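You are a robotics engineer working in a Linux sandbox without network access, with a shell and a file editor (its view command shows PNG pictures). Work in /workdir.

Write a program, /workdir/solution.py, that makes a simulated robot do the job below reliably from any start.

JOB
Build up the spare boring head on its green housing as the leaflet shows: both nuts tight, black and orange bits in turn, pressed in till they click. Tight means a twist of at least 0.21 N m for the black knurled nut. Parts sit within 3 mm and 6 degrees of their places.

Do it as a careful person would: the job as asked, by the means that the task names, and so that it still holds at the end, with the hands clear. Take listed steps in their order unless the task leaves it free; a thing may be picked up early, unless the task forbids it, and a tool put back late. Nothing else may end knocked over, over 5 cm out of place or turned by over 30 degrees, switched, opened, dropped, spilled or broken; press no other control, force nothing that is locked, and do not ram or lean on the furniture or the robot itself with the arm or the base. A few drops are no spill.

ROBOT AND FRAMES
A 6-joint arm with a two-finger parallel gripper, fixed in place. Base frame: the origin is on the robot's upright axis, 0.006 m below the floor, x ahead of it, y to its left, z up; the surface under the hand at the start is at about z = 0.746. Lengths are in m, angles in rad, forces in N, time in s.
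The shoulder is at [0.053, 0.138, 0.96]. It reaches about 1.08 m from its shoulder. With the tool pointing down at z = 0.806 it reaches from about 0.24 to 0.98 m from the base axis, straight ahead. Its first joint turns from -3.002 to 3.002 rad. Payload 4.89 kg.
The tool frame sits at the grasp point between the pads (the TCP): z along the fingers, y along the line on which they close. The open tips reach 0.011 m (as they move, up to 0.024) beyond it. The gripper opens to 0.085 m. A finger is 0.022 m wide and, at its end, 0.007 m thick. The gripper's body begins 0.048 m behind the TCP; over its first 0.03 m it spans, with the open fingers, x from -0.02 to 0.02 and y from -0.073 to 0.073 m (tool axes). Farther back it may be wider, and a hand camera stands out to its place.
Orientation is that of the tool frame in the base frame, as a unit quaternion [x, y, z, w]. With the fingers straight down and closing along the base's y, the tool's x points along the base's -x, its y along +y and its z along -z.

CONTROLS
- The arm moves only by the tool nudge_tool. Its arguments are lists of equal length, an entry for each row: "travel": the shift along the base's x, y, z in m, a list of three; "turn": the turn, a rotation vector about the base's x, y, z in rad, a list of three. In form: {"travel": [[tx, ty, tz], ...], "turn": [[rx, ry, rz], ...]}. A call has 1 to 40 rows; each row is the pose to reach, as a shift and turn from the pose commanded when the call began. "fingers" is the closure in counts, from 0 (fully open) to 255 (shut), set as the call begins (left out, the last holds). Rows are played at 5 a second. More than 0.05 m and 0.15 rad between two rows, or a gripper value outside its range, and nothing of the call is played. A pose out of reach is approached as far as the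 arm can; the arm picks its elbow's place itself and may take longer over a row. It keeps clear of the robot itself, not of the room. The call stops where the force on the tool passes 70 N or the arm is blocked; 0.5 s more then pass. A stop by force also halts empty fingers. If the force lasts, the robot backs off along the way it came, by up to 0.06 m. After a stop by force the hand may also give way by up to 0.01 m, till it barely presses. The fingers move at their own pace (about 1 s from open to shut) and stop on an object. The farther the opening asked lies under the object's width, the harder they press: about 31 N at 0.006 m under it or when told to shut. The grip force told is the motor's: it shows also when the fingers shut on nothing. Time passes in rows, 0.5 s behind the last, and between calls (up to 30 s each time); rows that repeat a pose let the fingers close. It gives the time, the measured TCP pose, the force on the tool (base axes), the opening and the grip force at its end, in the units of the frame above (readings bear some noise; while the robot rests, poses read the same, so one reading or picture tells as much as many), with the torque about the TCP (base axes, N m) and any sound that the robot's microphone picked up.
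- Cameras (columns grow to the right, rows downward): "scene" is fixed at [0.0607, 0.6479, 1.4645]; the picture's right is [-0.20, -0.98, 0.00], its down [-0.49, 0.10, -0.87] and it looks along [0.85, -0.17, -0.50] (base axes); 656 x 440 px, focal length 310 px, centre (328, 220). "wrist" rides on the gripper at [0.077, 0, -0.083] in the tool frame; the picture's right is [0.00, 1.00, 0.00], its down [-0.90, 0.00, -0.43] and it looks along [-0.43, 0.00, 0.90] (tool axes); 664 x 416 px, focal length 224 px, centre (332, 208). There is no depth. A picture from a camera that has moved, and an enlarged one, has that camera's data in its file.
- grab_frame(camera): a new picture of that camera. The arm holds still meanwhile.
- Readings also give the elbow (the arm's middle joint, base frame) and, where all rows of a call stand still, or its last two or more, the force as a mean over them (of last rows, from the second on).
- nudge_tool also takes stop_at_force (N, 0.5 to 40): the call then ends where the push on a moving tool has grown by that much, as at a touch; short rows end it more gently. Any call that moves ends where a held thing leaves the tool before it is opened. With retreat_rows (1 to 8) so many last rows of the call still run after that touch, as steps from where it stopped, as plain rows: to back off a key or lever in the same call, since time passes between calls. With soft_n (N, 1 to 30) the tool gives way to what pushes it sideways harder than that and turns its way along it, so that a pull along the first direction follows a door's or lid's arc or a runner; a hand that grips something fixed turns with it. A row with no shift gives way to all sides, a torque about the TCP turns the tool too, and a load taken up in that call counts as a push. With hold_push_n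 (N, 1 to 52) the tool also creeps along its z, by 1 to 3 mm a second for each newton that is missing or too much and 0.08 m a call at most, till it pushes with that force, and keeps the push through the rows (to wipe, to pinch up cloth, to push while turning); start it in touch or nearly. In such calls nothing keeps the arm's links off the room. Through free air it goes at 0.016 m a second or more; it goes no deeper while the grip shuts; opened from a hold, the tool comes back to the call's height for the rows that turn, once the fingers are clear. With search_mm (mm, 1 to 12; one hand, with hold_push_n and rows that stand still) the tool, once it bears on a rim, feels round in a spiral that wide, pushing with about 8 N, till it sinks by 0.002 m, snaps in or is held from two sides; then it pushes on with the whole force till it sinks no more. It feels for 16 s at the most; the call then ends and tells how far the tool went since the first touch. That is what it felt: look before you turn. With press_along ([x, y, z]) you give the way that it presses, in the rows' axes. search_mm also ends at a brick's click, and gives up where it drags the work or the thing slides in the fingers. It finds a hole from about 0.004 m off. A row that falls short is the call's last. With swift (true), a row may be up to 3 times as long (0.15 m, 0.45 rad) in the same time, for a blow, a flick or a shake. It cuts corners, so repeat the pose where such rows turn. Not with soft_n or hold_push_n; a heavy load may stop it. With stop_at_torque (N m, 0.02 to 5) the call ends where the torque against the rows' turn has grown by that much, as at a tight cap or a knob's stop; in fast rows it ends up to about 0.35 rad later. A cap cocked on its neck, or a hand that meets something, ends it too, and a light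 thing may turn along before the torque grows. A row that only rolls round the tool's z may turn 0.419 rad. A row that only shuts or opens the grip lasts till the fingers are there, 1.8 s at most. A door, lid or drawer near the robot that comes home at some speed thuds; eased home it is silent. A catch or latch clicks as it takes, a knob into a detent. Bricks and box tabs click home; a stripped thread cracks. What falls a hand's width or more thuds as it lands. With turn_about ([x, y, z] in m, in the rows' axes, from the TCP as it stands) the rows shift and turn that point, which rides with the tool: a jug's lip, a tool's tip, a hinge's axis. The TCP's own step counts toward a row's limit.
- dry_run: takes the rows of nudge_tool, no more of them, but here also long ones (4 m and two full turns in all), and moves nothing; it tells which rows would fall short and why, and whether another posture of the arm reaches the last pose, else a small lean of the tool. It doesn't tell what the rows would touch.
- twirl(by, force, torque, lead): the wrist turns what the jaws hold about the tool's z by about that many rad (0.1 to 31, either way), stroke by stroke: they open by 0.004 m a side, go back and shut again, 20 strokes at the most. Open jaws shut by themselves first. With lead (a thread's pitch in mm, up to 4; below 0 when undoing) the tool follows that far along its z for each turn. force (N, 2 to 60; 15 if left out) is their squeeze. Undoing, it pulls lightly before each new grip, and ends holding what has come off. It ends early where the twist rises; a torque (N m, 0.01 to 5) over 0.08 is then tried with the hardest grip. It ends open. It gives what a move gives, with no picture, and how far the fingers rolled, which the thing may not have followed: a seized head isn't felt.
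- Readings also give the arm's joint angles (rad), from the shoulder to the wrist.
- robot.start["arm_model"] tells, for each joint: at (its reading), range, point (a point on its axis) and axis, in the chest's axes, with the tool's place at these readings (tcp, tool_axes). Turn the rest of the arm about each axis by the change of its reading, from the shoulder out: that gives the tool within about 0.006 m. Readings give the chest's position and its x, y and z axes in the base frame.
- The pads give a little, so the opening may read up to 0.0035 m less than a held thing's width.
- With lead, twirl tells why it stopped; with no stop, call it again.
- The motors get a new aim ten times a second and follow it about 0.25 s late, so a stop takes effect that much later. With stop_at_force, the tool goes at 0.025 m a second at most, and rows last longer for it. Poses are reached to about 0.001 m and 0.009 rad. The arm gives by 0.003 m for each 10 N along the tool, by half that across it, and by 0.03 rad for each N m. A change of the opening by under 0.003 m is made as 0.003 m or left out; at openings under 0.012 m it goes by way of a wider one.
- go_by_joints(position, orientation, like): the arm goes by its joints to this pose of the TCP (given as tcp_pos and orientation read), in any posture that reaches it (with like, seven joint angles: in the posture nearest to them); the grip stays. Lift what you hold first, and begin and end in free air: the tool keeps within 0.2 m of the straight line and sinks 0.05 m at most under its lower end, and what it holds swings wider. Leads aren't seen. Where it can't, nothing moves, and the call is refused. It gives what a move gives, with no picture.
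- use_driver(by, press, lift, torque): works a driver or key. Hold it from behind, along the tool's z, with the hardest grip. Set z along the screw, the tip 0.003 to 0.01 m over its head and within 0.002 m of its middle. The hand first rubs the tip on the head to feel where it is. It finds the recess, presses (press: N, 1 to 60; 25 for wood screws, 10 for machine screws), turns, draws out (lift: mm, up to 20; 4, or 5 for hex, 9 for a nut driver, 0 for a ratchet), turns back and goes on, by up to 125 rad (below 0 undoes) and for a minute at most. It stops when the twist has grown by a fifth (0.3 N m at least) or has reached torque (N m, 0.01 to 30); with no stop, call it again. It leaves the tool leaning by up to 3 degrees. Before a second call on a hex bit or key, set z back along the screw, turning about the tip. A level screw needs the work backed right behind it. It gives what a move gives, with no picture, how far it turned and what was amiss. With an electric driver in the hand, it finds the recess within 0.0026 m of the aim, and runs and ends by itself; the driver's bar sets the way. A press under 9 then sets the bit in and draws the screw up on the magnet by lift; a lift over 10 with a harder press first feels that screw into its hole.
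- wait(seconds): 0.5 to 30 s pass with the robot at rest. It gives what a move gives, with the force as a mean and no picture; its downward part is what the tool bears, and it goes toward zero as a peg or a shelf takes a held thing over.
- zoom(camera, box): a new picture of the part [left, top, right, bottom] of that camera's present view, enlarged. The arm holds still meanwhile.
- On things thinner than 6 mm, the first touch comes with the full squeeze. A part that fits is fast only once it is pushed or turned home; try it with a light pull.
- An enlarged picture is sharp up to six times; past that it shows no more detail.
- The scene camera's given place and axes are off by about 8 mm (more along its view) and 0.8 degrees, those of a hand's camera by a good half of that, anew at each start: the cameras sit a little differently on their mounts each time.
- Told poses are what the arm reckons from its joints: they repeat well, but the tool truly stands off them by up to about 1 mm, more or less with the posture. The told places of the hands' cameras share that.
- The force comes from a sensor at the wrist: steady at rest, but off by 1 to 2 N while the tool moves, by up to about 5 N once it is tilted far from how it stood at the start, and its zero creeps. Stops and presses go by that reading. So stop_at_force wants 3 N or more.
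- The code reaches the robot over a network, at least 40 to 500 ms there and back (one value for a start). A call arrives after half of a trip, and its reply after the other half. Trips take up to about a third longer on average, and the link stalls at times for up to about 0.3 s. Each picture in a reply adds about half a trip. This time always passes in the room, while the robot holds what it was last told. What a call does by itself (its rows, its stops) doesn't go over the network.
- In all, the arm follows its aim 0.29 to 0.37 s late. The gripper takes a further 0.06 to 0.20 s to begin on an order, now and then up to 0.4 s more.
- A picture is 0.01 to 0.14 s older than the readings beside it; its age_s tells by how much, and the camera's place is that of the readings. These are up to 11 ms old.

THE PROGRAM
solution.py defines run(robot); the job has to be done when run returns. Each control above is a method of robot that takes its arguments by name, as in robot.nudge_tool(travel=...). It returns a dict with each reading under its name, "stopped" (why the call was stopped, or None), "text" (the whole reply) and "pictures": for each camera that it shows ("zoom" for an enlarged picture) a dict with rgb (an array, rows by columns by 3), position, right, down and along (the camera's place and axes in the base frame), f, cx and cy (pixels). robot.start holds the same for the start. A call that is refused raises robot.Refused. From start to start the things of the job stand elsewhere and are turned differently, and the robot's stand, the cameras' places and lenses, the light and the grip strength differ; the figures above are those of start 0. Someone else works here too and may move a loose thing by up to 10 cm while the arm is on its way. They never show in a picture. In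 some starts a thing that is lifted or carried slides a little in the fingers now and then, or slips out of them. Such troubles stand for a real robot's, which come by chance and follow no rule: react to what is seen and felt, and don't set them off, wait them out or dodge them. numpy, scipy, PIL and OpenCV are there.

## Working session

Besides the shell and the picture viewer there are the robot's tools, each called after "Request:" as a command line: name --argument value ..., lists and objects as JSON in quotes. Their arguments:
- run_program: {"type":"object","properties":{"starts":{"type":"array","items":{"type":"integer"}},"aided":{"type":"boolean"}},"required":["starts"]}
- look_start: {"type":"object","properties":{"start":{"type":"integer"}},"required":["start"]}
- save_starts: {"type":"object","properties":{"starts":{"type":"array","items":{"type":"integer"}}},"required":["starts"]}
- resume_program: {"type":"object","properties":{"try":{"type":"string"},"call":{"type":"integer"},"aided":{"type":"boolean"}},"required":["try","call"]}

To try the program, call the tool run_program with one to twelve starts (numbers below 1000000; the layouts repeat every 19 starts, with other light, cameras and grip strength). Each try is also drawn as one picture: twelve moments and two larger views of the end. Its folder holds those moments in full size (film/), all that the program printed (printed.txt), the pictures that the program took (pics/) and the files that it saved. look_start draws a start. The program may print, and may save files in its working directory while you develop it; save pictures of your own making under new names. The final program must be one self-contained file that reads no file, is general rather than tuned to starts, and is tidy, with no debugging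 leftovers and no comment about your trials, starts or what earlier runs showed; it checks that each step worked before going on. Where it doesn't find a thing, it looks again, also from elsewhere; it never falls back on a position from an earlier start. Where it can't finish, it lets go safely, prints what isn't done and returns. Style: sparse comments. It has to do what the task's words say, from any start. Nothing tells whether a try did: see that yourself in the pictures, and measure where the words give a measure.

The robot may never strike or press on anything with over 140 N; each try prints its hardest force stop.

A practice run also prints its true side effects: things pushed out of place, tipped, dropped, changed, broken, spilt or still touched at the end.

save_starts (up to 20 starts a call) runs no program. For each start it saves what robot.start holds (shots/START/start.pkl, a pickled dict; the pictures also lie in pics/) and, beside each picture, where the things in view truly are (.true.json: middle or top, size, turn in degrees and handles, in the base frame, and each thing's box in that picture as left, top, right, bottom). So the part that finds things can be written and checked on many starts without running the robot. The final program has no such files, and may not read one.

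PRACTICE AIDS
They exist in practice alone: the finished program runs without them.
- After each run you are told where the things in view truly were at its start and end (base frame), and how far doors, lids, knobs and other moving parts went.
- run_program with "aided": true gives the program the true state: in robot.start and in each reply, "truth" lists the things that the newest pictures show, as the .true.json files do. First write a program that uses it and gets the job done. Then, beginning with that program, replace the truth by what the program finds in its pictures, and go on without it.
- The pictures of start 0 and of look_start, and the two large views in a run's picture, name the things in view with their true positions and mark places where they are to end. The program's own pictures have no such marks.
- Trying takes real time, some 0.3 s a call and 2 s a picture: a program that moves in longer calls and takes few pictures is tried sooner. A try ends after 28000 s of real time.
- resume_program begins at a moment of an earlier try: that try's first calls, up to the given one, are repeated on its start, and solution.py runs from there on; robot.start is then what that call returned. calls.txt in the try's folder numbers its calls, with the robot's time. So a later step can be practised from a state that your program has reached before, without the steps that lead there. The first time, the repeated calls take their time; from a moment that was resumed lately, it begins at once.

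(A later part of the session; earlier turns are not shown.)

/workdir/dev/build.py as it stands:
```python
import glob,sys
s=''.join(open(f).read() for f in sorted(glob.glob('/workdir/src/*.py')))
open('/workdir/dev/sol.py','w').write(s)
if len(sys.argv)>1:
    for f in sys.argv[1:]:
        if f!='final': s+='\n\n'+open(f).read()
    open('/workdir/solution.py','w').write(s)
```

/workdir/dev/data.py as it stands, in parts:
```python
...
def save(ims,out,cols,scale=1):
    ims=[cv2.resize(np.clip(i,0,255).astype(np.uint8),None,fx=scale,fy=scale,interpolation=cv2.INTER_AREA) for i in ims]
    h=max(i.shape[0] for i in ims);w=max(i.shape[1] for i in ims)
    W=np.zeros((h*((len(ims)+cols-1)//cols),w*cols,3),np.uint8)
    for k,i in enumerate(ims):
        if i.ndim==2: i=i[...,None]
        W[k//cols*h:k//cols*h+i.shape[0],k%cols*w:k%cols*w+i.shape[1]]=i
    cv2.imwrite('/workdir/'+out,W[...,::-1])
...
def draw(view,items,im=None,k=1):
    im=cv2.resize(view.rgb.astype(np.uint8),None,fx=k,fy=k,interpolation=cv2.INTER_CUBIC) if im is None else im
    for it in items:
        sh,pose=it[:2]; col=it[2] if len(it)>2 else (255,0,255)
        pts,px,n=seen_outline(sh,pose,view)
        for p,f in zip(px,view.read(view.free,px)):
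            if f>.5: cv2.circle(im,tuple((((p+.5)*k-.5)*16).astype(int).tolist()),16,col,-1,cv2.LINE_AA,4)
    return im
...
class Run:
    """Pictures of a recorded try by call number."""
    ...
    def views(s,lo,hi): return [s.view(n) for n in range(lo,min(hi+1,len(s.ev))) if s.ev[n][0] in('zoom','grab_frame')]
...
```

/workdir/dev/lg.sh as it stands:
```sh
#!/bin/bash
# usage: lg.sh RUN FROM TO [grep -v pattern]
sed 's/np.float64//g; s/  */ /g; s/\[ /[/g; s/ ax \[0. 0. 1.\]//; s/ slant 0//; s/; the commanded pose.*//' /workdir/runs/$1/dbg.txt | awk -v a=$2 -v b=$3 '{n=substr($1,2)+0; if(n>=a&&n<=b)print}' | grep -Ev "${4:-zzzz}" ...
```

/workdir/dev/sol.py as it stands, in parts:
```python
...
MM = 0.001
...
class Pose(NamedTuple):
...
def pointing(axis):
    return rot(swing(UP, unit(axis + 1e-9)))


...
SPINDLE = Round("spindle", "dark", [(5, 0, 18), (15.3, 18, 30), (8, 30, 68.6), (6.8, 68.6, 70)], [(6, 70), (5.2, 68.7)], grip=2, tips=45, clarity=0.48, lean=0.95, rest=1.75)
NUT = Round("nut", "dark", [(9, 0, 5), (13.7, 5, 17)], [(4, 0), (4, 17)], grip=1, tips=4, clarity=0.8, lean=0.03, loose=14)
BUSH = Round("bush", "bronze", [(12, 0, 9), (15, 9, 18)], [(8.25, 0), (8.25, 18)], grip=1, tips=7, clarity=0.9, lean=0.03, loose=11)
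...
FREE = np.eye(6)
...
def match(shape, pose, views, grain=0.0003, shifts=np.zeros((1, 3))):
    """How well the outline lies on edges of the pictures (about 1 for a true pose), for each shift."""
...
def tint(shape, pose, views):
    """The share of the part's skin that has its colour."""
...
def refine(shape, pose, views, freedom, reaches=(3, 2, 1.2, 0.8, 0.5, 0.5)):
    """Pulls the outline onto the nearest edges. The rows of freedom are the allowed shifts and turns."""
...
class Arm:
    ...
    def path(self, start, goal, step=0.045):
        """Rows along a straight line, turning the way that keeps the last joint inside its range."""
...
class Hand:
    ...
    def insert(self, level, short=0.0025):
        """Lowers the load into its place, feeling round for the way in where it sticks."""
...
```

```bash
cd /workdir; for s in 0 5 12 15 16 17; do echo "== $s"; dev/lg.sh 014_start$s 70 2000 'settle|likeness [0-9. ]*$|> pick|take_stock|STOPPED the twist|lower 6 left -?0\.|lean 0$|lean 1$|confirm \(|properly' | sed 's/{.*}//' | cut -c1-150 | head -75; done | head -215
```

```text
== 0
[178 181s] take 1.07 [-290.4 84.8 0. ] ([-290.4 81.4 71.3] yaw 90 slant 15) clear 30.0 w 0.0147 grip [14.2 -0. 69.9] lean 14
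[180 183s] DROPPING spindle ([-291.3 85.1 91.6] ax [0.005 -0. 1. ])
[181 184s] HEARD thud
[210 218s] inspect spindle [-0.2558 0.1348 0.0172] 0.6496 ([-262. 106.3 12.9] ax [0.298 0.947 0.119]) 
[222 234s] inspect spindle [-0.1458 -0.0279 0.0425] 0.3441 ([-149.5 -64.6 35.9] ax [0.01 0.985 0.174]) 
[222 234s] inspect spindle [-0.5107 0.2857 0.1197] 0 None 
[274 289s] inspect spindle [-0.255 0.135 0.0167] 0.6907 ([-262.6 107. 11.5] ax [0.315 0.938 0.144]) 
[286 305s] inspect spindle [0.0163 -0.0201 0.0782] 0.7717 ([43.7 -8.5 88.7] ax [-0.833 -0.026 -0.552]) 
[300 324s] take 1.05 [-368.7 95.9 0. ] ([-360.2 88.8 71.7] yaw 140 slant 22) clear 30.0 w 0.0159 grip [17.1 0. 70.9] lean 22
[368 402s] inspect spindle [0.0062 -0.023 0.081 ] 0.7945 ([32.7 -12.4 62.4] ax [-0.982 0.033 -0.186]) 
[420 463s] inspect spindle [-0.257 0.1358 0.0172] 0.9249 ([-261.5 106.7 12.2] ax [0.222 0.963 0.155]) 
[434 482s] take 0.74 [-261.5 106.7 12.2] ([-252. 148. 31.9] yaw 77 slant 24) clear 7.2 w 0.0156 grip [46.9 0. 1.1] lean 105
[447 499s] lower 4 left 3.9 [299.6 -115.1 20.7] [-2. 1. 1.2]
[449 502s] park ([299.6 -115.1 20.7] ax [0.854 0.488 -0.184])
[462 515s] inspect spindle [0.3247 -0.1008 0.0153] 1.0366 ([299.6 -115.4 20.1] ax [0.851 0.496 -0.175]) 
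[477 537s] take 1.09 [299.6 -115.4 20.1] ([358.1 -81.3 26.4] yaw 30 slant 48) clear 7.7 w 0.0156 grip [41.1 0. 54. ] lean 53
[490 553s] lower 6 left 16.3 [-64.5 -0.5 36.3] [-0.9 1.1 0.4]
[494 562s] STOPPED stopped in row 2: it sank and bears again, or is held from two sides
[497 565s] lower 6 left 1.1 [-64.1 -1.3 21.1] [-1.4 2.6 1.2]
[508 577s] heights [0.2 -0.4 1.1] [-0.3 0.2 1. ] [-0.3 -0.3 1. ] [0.4 -0.1 0.9] [0.4 -0.4 0.8] [0.95 0.91 0.94 0.92 0.94]
[524 594s] DROPPING cover ([0.1 -129.9 92.7] ax [-0.003 -0.003 1. ])
[580 657s] heights [-0.5 0.2 0.1] [0.69]
[596 675s] DROPPING nut ([-150.1 102.8 83. ])
[597 677s] HEARD thud
[640 726s] lower 6 left 7.5 [-112.1 -0.2 69.5] [-1.9 0.3 1.1]
[650 898s] bears_twist True [(0.01, 2.635), (-0.01, 2.632), (0.0, -0.19), (-0.01, -0.188), (-0.02, -0.188), (-0.06, -0.19), (0.37, -0.187), (-0.01, -0
[705 955s] lower 6 left 7.7 [111.5 -0.1 69.7] [-0.2 -0. 0.9]
[715 1128s] bears_twist True [(-0.02, 2.684), (-0.02, 2.683), (-0.01, 0.305), (-0.02, 0.307), (-0.02, 0.307), (0.1, 0.305), (0.36, 0.309), (-0.02, 0.3
[733 1145s] heights [0. 0.1 -0.4] [0.2 0.1 -0.7] [0.83 0.84]
[749 1164s] DROPPING bush ([35.3 -193.7 83.4] ax [-0.002 -0.002 1. ])
[750 1166s] HEARD thud
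[793 1211s] lower 6 left 2.2 [-64.2 -0.1 55.2] [-2. 0.3 0.4]
[823 1246s] lower 6 left 7.8 [-32.3 0.5 60.8] [-1.2 -0.2 0.3]
[843 1268s] DROPPING bush ([67.4 -65.7 108.3] ax [0.005 0.001 1. ])
[844 1270s] HEARD thud
[857 1284s] heights [0.3 0.6 -0.1] [0.7 0.4 8.4] None None None [0.56 0.72 0.09 0.08 0.08]
[881 1308s] inspect bush [0.0406 -0.0477 0.0134] 0.3303 ([45.1 -50. 20.7] ax [-0.485 0.361 -0.797]) 
[933 1362s] inspect bush [0.04 -0.0468 0.0145] 0.3092 ([39.8 -51.6 25.6] ax [-0.015 0.422 -0.906]) 
[945 1375s] inspect bush [-0.5261 0.0681 0.0221] 0.2847 ([-529.7 65.7 39. ] ax [0.701 -0.109 -0.705]) 
[957 1384s] inspect bush [-0.522 0.1117 0.028 ] 0.3349 ([-533.6 115.5 25.1] ax [0.574 -0.138 -0.807]) 
[965 1402s] twist_home [(95.8), (95.9), (86.0), (85.9), (86.0)]
[994 1433s] lower 6 left 2.7 [-0.1 0.2 55.7] [-1. -0.4 0.1]
[1015 1456s] DROPPING bush ([55.9 17.1 106.7] ax [-0.008 -0.003 1. ])
[1029 1475s] heights [-0. 0.8 -0.6] [0.3 0.9 -0.3] [0.4 0.3 0. ] None None [0.61 0.63 0.66 0.08 0.08]
[1053 1498s] inspect bush [0.0401 -0.0481 0.0126] 0.333 ([44.6 -50.2 21.4] ax [-0.432 0.376 -0.82 ]) 
[1105 1546s] inspect bush [-0.5131 -0.001 0.0377] 0.2992 ([-512.3 -10.6 8.4] ax [-0.721 0.191 0.666]) 
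[1117 1555s] inspect bush [-0.5225 0.1094 0.0273] 0.3195 ([-511.7 103.6 18.9] ax [-0.648 0.126 0.751]) 
[1129 1563s] inspect bush [-0.5359 0.0795 0.0166] 0.2207 ([-509.3 84.1 47.9] ax [0.339 -0.114 -0.934]) 
[1155 1594s] lower 6 left 2.5 [31.2 -0.3 55.5] [-2.4 0.5 -0.4]
[1210 1644s] inspect bush [-0.5217 0.1088 0.0281] 0.3127 ([-529.6 113.5 28.6] ax [0.582 -0.164 -0.797]) 
[1222 1659s] inspect bush [0.0401 -0.0458 0.0133] 0.3236 ([35.4 -41.2 3. ] ax [0.297 -0.385 0.874]) 
[1234 1670s] inspect bush [-0.5341 0.0762 0.0195] 0.365 ([-543.4 99.1 21.2] ax [0.426 -0.223 -0.877]) 
[1286 1719s] inspect bush [-0.5073 0.0814 0.0507] 0.2943 ([-528.3 79.8 42. ] ax [0.655 -0.14 -0.743]) 
== 5
[89 103s] inspect spindle [-0.3615 -0.044 0.0285] 1.0877 ([-360.8 -43.7 0.1] ax [0.005 -0.004 1. ]) 
[105 123s] DROPPING spindle ([-203.4 -181.4 82.7] ax [-0.001 -0.001 1. ])
[197 234s] DROPPING spindle ([-360.4 -44.1 92.2] ax [0.001 -0.001 1. ])
[198 235s] HEARD thud
[227 277s] inspect spindle [-0.2806 -0.0799 0.0149] 1.0919 ([-307. -67.8 20.2] ax [0.882 -0.434 -0.184]) 
[273 331s] DROPPING spindle ([-193.2 158.5 91.8] ax [-0.003 0.004 1. ])
[334 406s] take 1.17 [-307. -67.8 20.2] ([-267.2 -87.4 29. ] yaw 154 slant 12) clear 6.6 w 0.0156 grip [-45.4 0. -0.3] lean 112
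[347 419s] lower 4 left 2.9 [-364.8 -79.6 19.7] [-0.5 0.6 1. ]
[349 422s] park ([-364.8 -79.6 19.7] ax [0.949 -0.259 -0.181])
[362 438s] inspect spindle [-0.3368 -0.0872 0.0144] 1.0636 ([-365. -79.8 18.9] ax [0.95 -0.262 -0.169]) 
[377 464s] take 1.08 [-365. -79.8 18.9] ([-296.7 -98.6 26.6] yaw -15 slant 47) clear 8.6 w 0.0156 grip [42. -0. 57.5] lean 52
[401 494s] heights [0.3 0.6 -0.7] [-0.3 0.8 -1.6] [-0.3 0.3 -0.3] [-0.4 0.4 -0.3] [-0.6 0.4 -0.5] [1.06 0.89 1.05 1.02 0.96]
[417 514s] DROPPING cover ([0.3 -130.5 91.9] ax [0. -0.001 1. ])
[473 580s] heights [-0.2 -0. 0. ] [0.8]
[499 613s] lower 6 left 7.6 [-111.8 -0. 69.6] [-0.5 0.1 0.8]
[511 789s] bears_twist True [(0.01, 2.562), (-0.01, 2.569), (-0.01, -0.398), (0.0, -0.398), (0.0, -0.398), (0.09, -0.398), (0.46, -0.394), (-0.01, -0.
[539 821s] lower 6 left 7.8 [112.4 0.1 69.8] [-0.3 -0. 1.4]
[551 997s] bears_twist True [(0.0, 2.628), (0.0, 2.625), (0.01, -0.384), (0.01, -0.382), (0.0, -0.382), (-0.15, -0.38), (0.29, -0.372), (0.0, -0.367)]
[569 1015s] heights [-0.1 0.5 -1.3] [0.1 -0. -0.6] [0.91 0.93]
[585 1036s] DROPPING bush ([320.9 58.8 108.9] ax [0.001 0.002 1. ])
[586 1038s] HEARD thud
[622 1078s] take 0.35 [251. 60.8 18. ] ([259.7 59.3 26.5] yaw 170 slant 45) clear 7.7 w 0.0292 grip [-0.2 0. 12.5] lean 135
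[635 1094s] lower 4 left 3.6 [300.4 165.1 15.1] [0.1 0.8 1.8]
[637 1097s] park ([300.4 165.1 15.1] ax [1. 0.003 -0. ])
[651 1116s] inspect bush [0.3116 0.1651 0.0151] 0.4215 ([313.2 167.4 1.5] ax [-0.202 -0.012 0.979]) 
[651 1116s] > recover MISHAP the bush is no longer where it was ([312.5 164.9 124.3] yaw 168 slant 6) 0.0848
[677 1143s] inspect bush [0.312 0.1675 0.0106] 0.4123 ([313. 171.3 2. ] ax [-0.134 -0.34 0.931]) 
[729 1198s] inspect bush [-0.5301 0.1135 0.0289] 0.3485 ([-532.3 120.8 8.6] ax [-0.866 0.01 0.499]) 
[741 1211s] inspect bush [-0.5322 0.067 0.021 ] 0.2497 ([-547.2 81.5 32.3] ax [0.896 -0.129 -0.424]) 
[758 1236s] DROPPING bush ([8.7 48.8 99.4] ax [-0.001 -0.003 1. ])
[772 1254s] heights None None None None None [0.09 0.09 0.09 0.08 0.12]
[796 1281s] inspect bush [-0.0386 0.084 0.0086] 0.842 ([-36.9 92.1 10.4] ax [-0.227 -0.924 0.309]) 
[809 1299s] inspect bush [0.0265 0.0137 0.0936] 0.2152 ([22.6 -8.2 96.8] ax [-0.004 0.922 0.387]) 
[861 1356s] inspect bush [-0.532 0.1172 0.025 ] 0.3425 ([-532.2 121. 8.3] ax [-0.867 0.013 0.497]) 
[873 1369s] inspect bush [-0.5319 0.0657 0.0211] 0.2153 ([-528.1 73.9 41.7] ax [0.781 0.118 -0.613]) 
[899 1404s] lower 6 left 7.5 [-64.1 0.6 60.5] [-0.7 -0.3 1. ]
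[934 1445s] lower 6 left 7.3 [-32.4 0.1 60.3] [-0.6 -0.4 -0.3]
[964 1482s] lower 6 left 1.5 [0.2 0.2 54.5] [-0.4 0.3 1.5]
[982 1504s] take 0.68 [-36.9 92.1 10.4] ([-42.2 70.5 30.6] yaw -104 slant 12) clear 5.3 w 0.0288 grip [17.5 -0. 24.5] lean 60
[995 1522s] lower 4 left 2.6 [19.6 130.2 14.1] [0.4 0.4 2.1]
[997 1524s] park ([19.6 130.2 14.1] ax [-1. 0. -0.007])
[1011 1543s] inspect bush [0.0083 0.1302 0.014 ] 0.4165 ([5.3 129. 0.2] ax [0.183 0.102 0.978]) 
[1011 1543s] > recover MISHAP the bush is no longer where it was ([9.2 130.4 123.2] yaw -168 slant 6) 0.0852
[1037 1573s] inspect bush [0.3119 0.1665 0.014 ] 0.419 ([313.1 172.3 2.8] ax [-0.135 -0.428 0.894]) 
[1049 1589s] inspect bush [0.0071 0.1318 0.0108] 0.4182 ([5.4 129.6 0.8] ax [0.186 0.051 0.981]) 
[1062 1607s] inspect bush [0.2599 0.1454 0.0831] 0.0828 ([278.2 153. 61.1] ax [-0.181 0.678 0.713]) 
[1114 1664s] inspect bush [0.0078 0.1305 0.0148] 0.4163 ([7. 130.6 -0.5] ax [0.107 -0.011 0.994]) 
[1126 1677s] inspect bush [-0.5341 0.0774 0.0202] 0.2808 ([-546.1 92.5 34.3] ax [0.917 0.017 -0.399]) 
[1138 1692s] inspect bush [-0.5309 0.1165 0.0264] 0.3348 ([-532.3 120.9 8.7] ax [-0.865 0.011 0.501]) 
[1190 1746s] inspect bush [-0.5321 0.1173 0.0254] 0.3322 ([-532.5 121.1 8.1] ax [-0.867 0.016 0.498]) 
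[1202 1759s] inspect bush [-0.5272 0.069 0.0313] 0.2059 ([-545.6 80.6 35.6] ax [0.9 -0.14 -0.414]) 
[1214 1773s] inspect bush [-0.5251 0.0685 0.0302] 0.2052 ([-506.8 75.5 21.1] ax [-0.745 -0.147 0.651]) 
[1266 1829s] inspect bush [0.007 0.1299 0.0121] 0.409 ([5.1 130.6 0.8] ax [0.202 -0.016 0.979]) 
[1278 1843s] inspect bush [-0.4894 0.0707 0.0786] 0.2574 ([-480. 70. 90.7] ax [-0.864 -0.035 0.503]) 
[1291 1861s] inspect bush [0.3111 0.1665 0.0151] 0.404 ([313.4 172.2 3.4] ax [-0.159 -0.429 0.889]) 
== 12
[91 138s] take 1.0 [-313.2 -167.4 0. ] ([-309.9 -166.2 71.3] yaw 20 slant 15) clear 30.0 w 0.016 grip [-15.2 -0. 70.2] lean 15
[120 188s] take 0.83 [-378.7 -110.1 0. ] ([-376. -107.9 71.3] yaw 40 slant 15) clear 30.0 w 0.0148 grip [-15. 0. 69.8] lean 15
[181 292s] HEARD thud
[181 292s] STOPPED stopped in row 4: the held thing left the tool
[193 311s] heights [0.3 -0.1 0.3] [0. 0. 0.3] [-0.1 -0. 0.4] None None [0.9 0.91 0.87 0.15 0.1 ]
[226 362s] likeness 0.26 0.37 787 SLID [-1. -0. 1.5] -1.0
[239 382s] lower 6 left 1.1 [-33.1 -0.3 21.1] [-2.8 0.5 -2. ]
[259 414s] DROPPING spindle ([-22. 36.3 108.6] ax [-0.003 -0.004 1. ])
[273 438s] heights [0.3 -0.3 0.5] [0.1 -0.2 0.6] [-0. -0.2 0.5] [0.2 0.3 0.5] None [0.89 0.87 0.89 0.89 0.16]
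[297 482s] inspect spindle [-0.0238 0.1489 0.0164] 1.1838 ([-24.1 120.3 23. ] ax [-0.001 0.976 -0.216]) 
[311 509s] take 0.85 [-24.1 120.3 23. ] ([-24.2 176.2 27.2] yaw 90 slant 5) clear 9.8 w 0.0156 grip [55.4 0. 8.4] lean 98
[324 531s] lower 4 left 3.3 [-119.5 129.8 20.2] [-0.2 0.6 -1.7]
[326 535s] park ([-119.5 129.8 20.2] ax [-0.853 0.495 -0.168])
[340 560s] inspect spindle [-0.1447 0.1444 0.0152] 1.11 ([-119.4 130.2 20. ] ax [-0.852 0.491 -0.18 ]) 
[354 586s] take 1.09 [-119.4 130.2 20. ] ([-175.5 162.5 26.5] yaw 150 slant 48) clear 8.8 w 0.0156 grip [38.7 0. 52.3] lean 53
[378 630s] heights [0.4 -0.3 0.4] [0.1 0.1 0.1] [0.1 -0.2 0.3] [0.4 0.4 0.2] [0.1 0. 0.1] [0.91 0.91 0.9 0.91 0.88]
[416 695s] heights [-0.4 0.5 -0.2] [0.69]
[432 725s] DROPPING nut ([-337.4 118.1 82.7] ax [-0. -0.001 1. ])
[503 840s] lower 6 left 7.5 [-112.1 0. 69.5] [-0.4 0.8 -0.4]
[516 1032s] bears_twist True [(0.01, 2.639), (0.02, -0.024), (0.01, -0.024), (0.01, -0.024), (-0.04, -0.024), (0.09, -0.021), (0.33, -0.009), (0.02, 0
[546 1080s] lower 6 left 7.5 [111.8 0.3 69.5] [-0.1 1. -0.1]
[557 1267s] bears_twist True [(0.0, 2.615), (0.02, -0.737), (0.03, -0.733), (0.03, -0.733), (0.02, -0.735), (0.21, -0.733), (0.31, -0.724), (0.01, -0.
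[575 1293s] heights [0.2 -0.2 -0.5] [0.1 0. -0.7] [0.85 0.84]
[601 1340s] lower 6 left 7.4 [-64.3 0.6 60.4] [-2.4 1. -0.8]
[631 1392s] lower 6 left 6.8 [-32.5 0.8 59.8] [-0.5 0.6 -1.8]
[661 1442s] lower 6 left 7.7 [0.2 0.3 60.7] [-0.2 0.6 -0.6]
[691 1494s] lower 6 left 2.1 [32.1 0.2 55.1] [-0.1 0.7 0.2]
[709 1524s] take 0.52 [347.3 99.7 0. ] ([345.7 99.7 31.8] yaw -0 slant 7) clear 29.8 w 0.0296 grip [2.1 -0. 31.9] lean 7
[722 1546s] lower 4 left 2.8 [55.1 129.9 -0.2] [0.3 0.6 -0.4]
[724 1550s] park ([55.1 129.9 -0.2] ax [0.001 -0.005 1. ])
[740 1575s] DROPPING bush ([54.8 128.9 83.2] ax [0. -0. 1.])
[741 1578s] HEARD thud
[777 1634s] take 0.42 [38.2 195. 18. ] ([39.8 186.2 26.5] yaw 100 slant 45) clear 9.4 w 0.0296 grip [-0.1 -0. 12.2] lean 135
[789 1658s] STOPPED stopped in row 5: the arm was blocked (forearm on something outside)
[790 1660s] lower 4 left 23.9 [21. 132. 35.4] [4.7 1.2 -2.5]
[792 1664s] park ([21. 132. 35.4] ax [1. 0. 0.012])
[806 1690s] inspect bush [0.0323 0.132 0.0355] 0.378 ([28.9 120.9 22.7] ax [0.296 0.134 -0.946]) 
[806 1690s] > recover MISHAP the bush is no longer where it was ([32.9 131.4 144.7] yaw 136 slant 6) 0.0846
[832 1731s] inspect bush [0.0298 0.1224 0.0101] 0.3827 ([34.8 120. 3. ] ax [-0.251 0.156 0.955]) 
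[884 1807s] inspect bush [-0.5331 0.0854 0.0296] 0.2061 ([-550.3 97.8 50.8] ax [0.976 -0.166 -0.145]) 
[897 1832s] inspect bush [0.0316 0.1221 0.0115] 0.8211 ([20.6 123.3 15.4] ax [0.987 -0.161 0.007]) 
[912 1862s] take 0.8 [20.6 123.3 15.4] ([51.5 118.3 26. ] yaw -9 slant 45) clear 8.3 w 0.0296 grip [15.3 0. 29.8] lean 45
[925 1885s] lower 4 left 3.8 [20.1 130.2 0.8] [4.3 1.1 -0.7]
[927 1890s] park ([20.1 130.2 0.8] ax [0.004 0.002 1. ])
[953 1934s] lower 6 left 2.6 [64. 0.4 55.6] [-0.1 0.4 -0.2]
[964 1952s] heights [-0. 1.1 -0.8] [-0.3 0.9 7. ] [0.4 0.6 7.7] [-0. 0.8 -0.7] [0. 0.7 -0.5] [0.61 0.71 0.69 0.64 0.67]
[972 1976s] twist_home [(93.8), (94.0), (85.8), (85.8), (85.8)]
[982 1998s] twist_home [(91.3), (91.4), (85.7), (85.7), (85.8)]
[992 2014s] heights [0. 0.7 -0.2] [-0.7 -0.1 -0.2] [-0.1 0.3 3. ] [-0.2 0.5 -0.3] [-0.2 0.4 -0.1] [0.66 0.62 0.66 0.63 0.65]
[1000 2038s] twist_home [(86.4), (87.5), (85.8), (85.8), (85.8)]
[1010 2054s] heights [0.1 0.7 -0.2] [-0.6 -0. -0. ] [0.5 0. 3.2] [-0.1 0.5 -0.2] [-0.2 0.3 0.1] [0.66 0.62 0.68 0.63 0.66]
[1018 2077s] twist_home [(85.6), (85.9), (85.7), (85.7), (85.7)]
[1028 2093s] heights [-0.1 0.9 -0.3] [-0.8 0.1 -0.3] [0.5 0.2 3. ] [-0.2 0.8 -0.4] [-0.3 0.7 -0.3] [0.66 0.64 0.69 0.64 0.67]
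[1036 2117s] twist_home [(85.7), (86.3), (85.8), (85.8), (85.8)]
[1046 2133s] heights [-0. 1. -0.3] [-0.7 0.2 -0. ] [0.6 0.2 3. ] [-0.1 0.8 -0.2] [-0.3 0.7 0. ] [0.65 0.64 0.67 0.64 0.65]
[1054 2156s] twist_home [(86.6), (87.0), (85.8), (85.8), (85.8)]
[1064 2172s] heights [-0.1 0.8 -0.3] [-0.7 0.1 -0.2] [0.5 0.1 1.5] [-0.2 0.6 -0.2] [-0.3 0.4 0. ] [0.64 0.62 0.66 0.62 0.65]
[1080 2201s] DROPPING black bit ([210.1 -115.4 78.8] ax [-0.007 -0.003 1. ])
[1124 2271s] lower 6 left 4.0 [-63.8 0.1 76. ] [-0.1 -0. -1.9]
[1125 2273s] HEARD snap
[1126 2275s] lower 18 left -0.4 [-63.9 0.5 71.6] [0.2 0.1 -0.4]
[1146 2310s] DROPPING orange bit ([156.4 21.7 130. ] ax [0. -0. 1.])
[1147 2312s] HEARD thud
[1176 2359s] inspect orange bit [0.1721 -0.0224 0.0073] 0.8578 ([170.9 9.2 7.7] ax [0.052 -0.999 0.005]) 
== 15
[89 98s] inspect spindle [-0.167 -0.0157 0.0197] 1.0235 ([-191. -15. 2.8] ax [0.812 -0.033 0.583]) 
[212 232s] confirm None [1.02 0.52]
[225 248s] inspect spindle [-0.1671 -0.0159 0.02 ] 0.9976 ([-190.6 -15.2 2.7] ax [0.808 -0.03 0.588]) 
[230 255s] confirm None [0.59 0.53]
[243 271s] inspect spindle [-0.1667 -0.0161 0.02 ] 1.0259 ([-191. -15.4 2.8] ax [0.813 -0.026 0.581]) 
[248 278s] confirm None [0.69 0.54]
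[261 294s] inspect spindle [-0.167 -0.0161 0.02 ] 1.0026 ([-191. -15.2 2.9] ax [0.811 -0.029 0.585]) 
[266 300s] confirm None [0.61 0.49]
[279 316s] inspect spindle [-0.1671 -0.0161 0.0201] 0.9987 ([-190.9 -15.2 2.9] ax [0.812 -0.029 0.584]) 
[279 316s] > recover MISHAP the spindle can't be seen clearly ([-165.4 -15. 139.7] yaw -147 slant 6) 0.0853
[305 350s] inspect spindle [-0.1672 -0.0162 0.0208] 1.0195 ([-190.8 -15.3 2.8] ax [0.811 -0.029 0.584]) 
[310 357s] confirm None [0.65 0.52]
[323 372s] inspect spindle [-0.1669 -0.0161 0.02 ] 0.9881 ([-190.7 -15.4 2.4] ax [0.811 -0.026 0.584]) 
[328 379s] confirm None [0.68 0.54]
[341 395s] inspect spindle [-0.1668 -0.0161 0.0196] 0.9982 ([-190.8 -15.2 3.1] ax [0.811 -0.029 0.585]) 
[346 401s] confirm None [0.66 0.51]
[359 417s] inspect spindle [-0.1669 -0.0161 0.0203] 1.03 ([-190.4 -14.9 2.6] ax [0.807 -0.034 0.59 ]) 
[373 434s] take 0.64 [-190.4 -14.9 2.6] ([-146.4 -19.7 55.6] yaw -176 slant 12) clear 7.0 w 0.0155 grip [-35.1 -0. 59.1] lean 45
[386 448s] lower 6 left 1.2 [-63.7 -0.1 21.2] [1.5 0.9 0.6]
[397 463s] heights [-0.1 0.4 0.8] [-0.2 0.2 0.7] [-0.6 -0.2 0.7] [-0.2 -0.2 0.7] [-0.3 -0.1 0.5] [1. 0.9 0.94 0.91 0.93]
[435 506s] heights [-0.3 0.2 -0.2] [0.71]
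[461 537s] lower 6 left 7.4 [-112. 0.1 69.4] [-0.1 0.9 0.5]
[471 711s] bears_twist True [(-0.02, 2.574), (-0.02, 2.574), (-0.02, 0.192), (-0.01, 0.194), (-0.02, 0.194), (-0.07, 0.192), (0.34, 0.199), (-0.02, 0.
[486 727s] take 0.39 [-100.9 148.2 0. ] ([-100.6 146.6 29. ] yaw 100 slant 7) clear 24.7 w 0.0276 grip [2.1 -0. 29.5] lean 8
[488 729s] DROPPING nut ([-101.1 148.1 82.9] ax [-0.003 0.002 1. ])
[525 767s] take 0.59 [-64.3 173. 17. ] ([-70.1 166.1 26.6] yaw 50 slant 45) clear 10.8 w 0.0272 grip [0.2 0. 13.2] lean 135
[538 783s] lower 4 left 6.1 [-14.6 -150.2 16.3] [-0.9 0.3 0.7]
[540 786s] park ([-14.6 -150.2 16.3] ax [-0.867 -0.499 -0.001])
[553 800s] inspect nut [-0.0231 -0.155 0.0163] 0.4812 ([-24.2 -158.4 3.2] ax [0.051 0.197 0.979]) 
[553 800s] > recover MISHAP the nut is no longer where it was ([-22.3 -154.6 124.8] yaw -149 slant 6) 0.0853
[579 830s] inspect nut [-0.0244 -0.1567 0.0106] 0.4708 ([-23.2 -153.1 -0.4] ax [0.101 -0.145 0.984]) 
[592 846s] inspect nut [0.1759 -0.1239 0.0432] 0.1579 ([177.9 -127.7 35.8] ax [1. 0.004 0.001]) 
[605 863s] inspect nut [0.1864 0.0772 0.0163] 0.1325 ([199.9 87. 13.8] ax [-1. -0.003 0.02 ]) 
[657 913s] inspect nut [-0.0219 -0.1551 0.0096] 0.4413 ([-17.3 -153.1 5.4] ax [-0.514 -0.241 0.823]) 
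[670 930s] inspect nut [0.0253 -0.033 0.0269] 0.2606 ([18.3 -30.4 24.3] ax [-0.005 -0.991 0.131]) 
[670 930s] inspect nut [-0.3084 0.3621 0.0584] 0 None 
[722 979s] inspect nut [-0.0225 -0.156 0.0122] 0.4542 ([-24.3 -157.4 3.8] ax [0.043 0.074 0.996]) 
[735 995s] inspect nut [-0.0033 -0.0364 0.0393] 0.1908 ([11.2 -27.5 36. ] ax [-0.052 -0.994 -0.096]) 
[735 995s] inspect nut [-0.2977 0.3607 0.0593] 0 None 
```

```bash
cd /workdir; F='settle|likeness [0-9. ]*$|> pick|take_stock|STOPPED the twist|lower 6 left -?0\.|lean 0$|lean 1$|confirm \(|properly|HEARD|bears|park|-0\.[45][0-9]* 0'; dev/lg.sh 014_start16 70 850 "$F" | sed 's/{.*}//' | cut -c1-130; echo; dev/lg.sh 014_start17 70 2000 "$F" | sed 's/{.*}//' | cut -c1-130
cat > dev/t22.py <<'E'
import sys; sys.path.insert(0,'/workdir/dev')
from data import *
ims=[]
for s,n,sh,p,ax in ((5,651,BUSH,(300.4,165.1,15.1),(1,0,0)),(15,553,NUT,(-14.6,-150.2,13.7),(-.867,-.5,0)),(0,881,BUSH,(45,-50,20),(-.48,.36,-.8)),(0,210,SPINDLE,(-262,106.3,12.9),(.298,.947,.119)),(0,286,SPINDLE,(43.7,-8.5,88.7),(-.833,-.026,-.552))):
    r=Run('runs/014_start%d'%s); V=r.views(n-11,n); pose=Pose(np.array(p)*MM,pointing(np.array(ax)))
    if sh is not SPINDLE: pose=refine(sh,pose,V,FREE)
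    print(len(V),match(sh,pose,V),tint(sh,pose,V))
    ims+=[draw(v,[(sh,pose)])[:,100:-100] for v in V]
save(ims,'a.png',6,.55)
E
python3 dev/t22.py
```

```text
[94 94s] DROPPING spindle ([5.5 -148.4 82.9] ax [0. 0.002 1. ])
[124 135s] inspect spindle [-0.0052 -0.0963 0.0347] 0.7829 ([-10.8 -114. 59.5] ax [0.201 0.589 -0.783]) 
[198 224s] take 0.67 [-10.8 -114. 59.5] ([2.4 -75.2 37.1] yaw 71 slant 14) clear 6.3 w 0.0148 grip [45.1 0. -11.6] lean 127
[211 239s] lower 4 left 4.4 [-365. -115.1 21.3] [-1.2 0.3 -1.4]
[226 256s] inspect spindle [-0.3573 -0.0871 0.016 ] 1.0426 ([-365. -115. 21.] ax [0.262 0.945 -0.194]) 
[241 279s] take 1.35 [-365. -115. 21.] ([-347. -49.6 26. ] yaw 75 slant 49) clear 6.5 w 0.0148 grip [40.7 -0. 55. ] lean 52
[243 281s] STOPPED stopped in row 4: the held thing left the tool
[271 321s] inspect spindle [-0.3616 -0.0823 0.0151] 1.0516 ([-367.7 -111.4 20.6] ax [0.283 0.942 -0.18 ]) 
[286 345s] take 1.3 [-367.7 -111.4 20.6] ([-348.2 -46.5 26.5] yaw 73 slant 48) clear 8.6 w 0.0148 grip [40.6 0. 55. ] lean 52
[368 440s] heights [-0.5 -0.3 0.4] [0.3 0.2 0.5] [0.3 0.2 0.2] [0.3 0.4 0.1] [0.2 0.2 0. ] [0.95 0.89 0.94 0.94 0.9 ]
[384 459s] DROPPING cover ([-0.3 -130.3 92.7] ax [-0.003 0.004 1. ])
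[440 525s] heights [-0.2 -0.5 -0.3] [0.75]
[457 547s] DROPPING nut ([-194.2 -12.2 88.8] ax [0.001 0. 1. ])
[501 599s] lower 6 left 7.2 [-112. 0.1 69.2] [-0.4 -0.6 0.6]
[518 784s] confirm None [0.33 0.21]
[531 800s] inspect nut [-0.1539 -0.0127 0.0098] 0.5399 ([-157.9 -10.3 4. ] ax [0.392 -0.247 0.886]) 
[531 800s] > recover MISHAP the nut is no longer where it was ([-153.2 -12.2 118.3] yaw -147 slant 6) 0.085
[549 822s] heights [-0. 0.2 -0.5] None [0.86 0.06]
[566 839s] confirm None [0.31 0.31]
[579 856s] > recover MISHAP the nut is no longer where it was ([-153.3 -12. 118.3] yaw -147 slant 6) 0.085
[597 877s] heights [0. 0.1 -0.4] None [0.9 0.06]
[614 895s] confirm None [0.31 0.23]
[627 912s] > recover MISHAP the nut is no longer where it was ([-153.3 -11.9 118.3] yaw -147 slant 6) 0.085
[645 933s] heights [-0.1 0.1 -0.6] None [0.9 0.05]
[662 950s] confirm None [0.31 0.15]
[675 967s] > recover MISHAP the nut is no longer where it was ([-153.3 -12.1 118.3] yaw -147 slant 6) 0.085
[693 988s] heights [-0. -0. -0.6] None [0.89 0.06]
[710 1006s] confirm None [0.32 0.19]
[723 1023s] > recover MISHAP the nut is no longer where it was ([-153.3 -12.1 118.3] yaw -147 slant 6) 0.085
[741 1044s] heights [-0. 0.1 -0.5] None [0.91 0.05]
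[758 1062s] confirm None [0.28 0.24]
[771 1079s] inspect nut [-0.1539 -0.0124 0.0098] 0.5301 ([-157.3 -10.2 3.7] ax [0.333 -0.219 0.917]) 
[771 1079s] > recover MISHAP the nut is no longer where it was ([-153.2 -11.9 118.3] yaw -147 slant 6) 0.085
[789 1100s] heights [-0.1 0.2 -0.3] None [0.88 0.05]
[806 1119s] confirm None [0.34 0.17]
[819 1136s] > recover MISHAP the nut is no longer where it was ([-153.5 -12.2 118.3] yaw -147 slant 6) 0.085
[837 1157s] heights [0.1 0.2 -0.8] None [0.89 0.05]

[93 114s] DROPPING spindle ([-147.3 -198.3 82.9] ax [-0.002 0.002 1. ])
[123 158s] inspect spindle [-0.15 -0.1459 0.0146] 0.9743 ([-143.6 -174.4 20.2] ax [-0.207 0.962 -0.179]) 
[197 262s] DROPPING spindle ([-329.6 8.4 91.7] ax [-0. -0.003 1. ])
[227 307s] inspect spindle [-0.2874 -0.1127 0.0143] 1.0022 ([-270.4 -88.8 19.8] ax [-0.496 -0.85 -0.176]) 
[241 330s] take 1.12 [-270.4 -88.8 19.8] ([-303.1 -144.7 26.6] yaw -120 slant 48) clear 8.9 w 0.0156 grip [38.7 -0. 51.8] lean 53
[255 353s] lower 6 left 1.0 [0.1 0.8 21. ] [-1.7 -0.6 2.2]
[273 378s] DROPPING spindle ([-407.6 -71.9 92.4] ax [0.004 -0.002 1. ])
[335 461s] take 1.16 [-143.6 -174.4 20.2] ([-157.2 -111.1 26.8] yaw 102 slant 48) clear 1.3 w 0.0156 grip [38.7 -0. 52.6] lean 53
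[359 496s] heights [-0. 0.7 0.1] [0.2 0.6 0. ] [-0.3 0.3 0.2] [0. 0. 0.2] [0.4 0.4 0.3] [0.9 0.83 0.84 0.84 0.9 ]
[375 518s] DROPPING cover ([0.8 -129.2 92.3] ax [-0.001 -0.003 1. ])
[431 594s] heights [-0.2 0.2 -0.4] [0.69]
[445 617s] take 0.37 [-276.4 143.1 0. ] ([-275.3 141.8 29. ] yaw 130 slant 7) clear 24.7 w 0.0279 grip [2. -0. 28.8] lean 7
[458 634s] lower 4 left 3.1 [-364.9 -149.7 0.1] [0. 0.4 0.4]
[486 671s] lower 6 left 7.6 [-111.7 -0.2 69.6] [-0.3 -0.1 0.3]
[514 869s] DROPPING nut ([-21.7 -33.9 107.6] ax [0.002 -0.001 1. ])
[551 917s] take 0.59 [-14.5 -69.1 17. ] ([-12.9 -78. 26.6] yaw 100 slant 45) clear 10.8 w 0.0275 grip [0.3 0. 13.5] lean 135
[564 936s] lower 4 left 5.4 [-365.5 -149.5 15.6] [0.6 1.6 0.6]
[579 956s] inspect nut [-0.368 -0.1589 0.0156] 0.8777 ([-363.6 -149.4 13.8] ax [-0.255 -0.967 -0.024]) 
[593 977s] take 0.98 [-363.6 -149.4 13.8] ([-370.2 -174.5 26.7] yaw -105 slant 46) clear 12.8 w 0.0275 grip [8.9 -0. 27.3] lean 45
[606 995s] lower 4 left 3.6 [-365.1 -150. 0.6] [1.1 2.9 -0.1]
[624 1020s] STOPPED stopped in row 4: the held thing left the tool
[659 1066s] take 0.64 [-409.9 -121.1 17. ] ([-408.3 -130. 26.6] yaw 100 slant 45) clear 10.8 w 0.0273 grip [-0.1 -0. 13.1] lean 13
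[672 1085s] lower 4 left 5.5 [-364.5 -149.5 15.7] [0.3 2. 0.6]
[687 1105s] inspect nut [-0.367 -0.1589 0.0157] 0.8712 ([-364.2 -149. 14. ] ax [-0.264 -0.964 -0.016]) 
[701 1126s] take 0.96 [-364.2 -149. 14. ] ([-371. -173.9 27.1] yaw -105 slant 46) clear 14.5 w 0.0268 grip [9. -0. 27.7] lean 45
[714 1146s] lower 4 left 4.0 [-364.7 -150.3 1. ] [1.8 2.2 -0.1]
[743 1187s] lower 6 left 7.7 [112. -0. 69.7] [-0. 0.7 1.4]
[771 1372s] heights [0. -0.3 -0.2] [0.1 -0. -0.4] [0.92 0.87]
[788 1397s] DROPPING bush ([258.8 40.9 108.6] ax [-0.002 0.006 1. ])
[832 1457s] lower 6 left 5.1 [-64.2 0.2 58.1] [0.8 0.5 -0.5]
[852 1486s] DROPPING bush ([255.2 42.8 108.5] ax [-0. 0.001 1. ])
[882 1529s] inspect bush [0.2701 0.0431 0.0137] 0.4423 ([269.4 47. 1.4] ax [0.059 -0.306 0.95 ]) 
[959 1626s] inspect bush [0.2702 0.0428 0.0114] 0.7845 ([259.7 39.8 10.4] ax [0.908 0.246 0.339]) 
[985 1666s] lower 6 left 2.6 [-31.9 0.1 55.6] [0.6 -0.4 1.3]
[1015 1707s] lower 6 left 3.2 [0.2 -0.2 56.2] [1.1 1. -0.2]
[1045 1751s] lower 6 left 2.6 [31.8 0.1 55.6] [1. 0.9 1.2]
[1063 1774s] take 0.91 [259.7 39.8 10.4] ([284.8 46.6 26.5] yaw 15 slant 40) clear 8.2 w 0.0299 grip [9.6 0. 29.9] lean 30
[1076 1792s] lower 4 left 3.5 [300.3 164.5 0.5] [-0.6 -1. 2.3]
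[1094 1816s] DROPPING bush ([298.8 163.2 83.1] ax [-0.002 0.005 1. ])
[1177 1926s] inspect bush [0.2767 0.2262 0.0124] 0.3394 ([272. 218.4 23.2] ax [0.366 0.694 -0.62 ]) 
[1254 2022s] inspect bush [0.2755 0.2265 0.0134] 0.3376 ([276.7 230.6 2.7] ax [0.044 -0.396 0.917]) 
[1318 2102s] inspect bush [0.2765 0.226 0.0118] 0.3366 ([276.3 229.8 2.8] ax [0.054 -0.329 0.943]) 
3 [0.83715688] 0.7148416108670299
3 [0.92207632] 0.9888615863350624
3 [0.31261141] 0.7707865818810911
3 [0.51795753] 0.7590037770834726
3 [0.1533098] 0.5113572402478078
```

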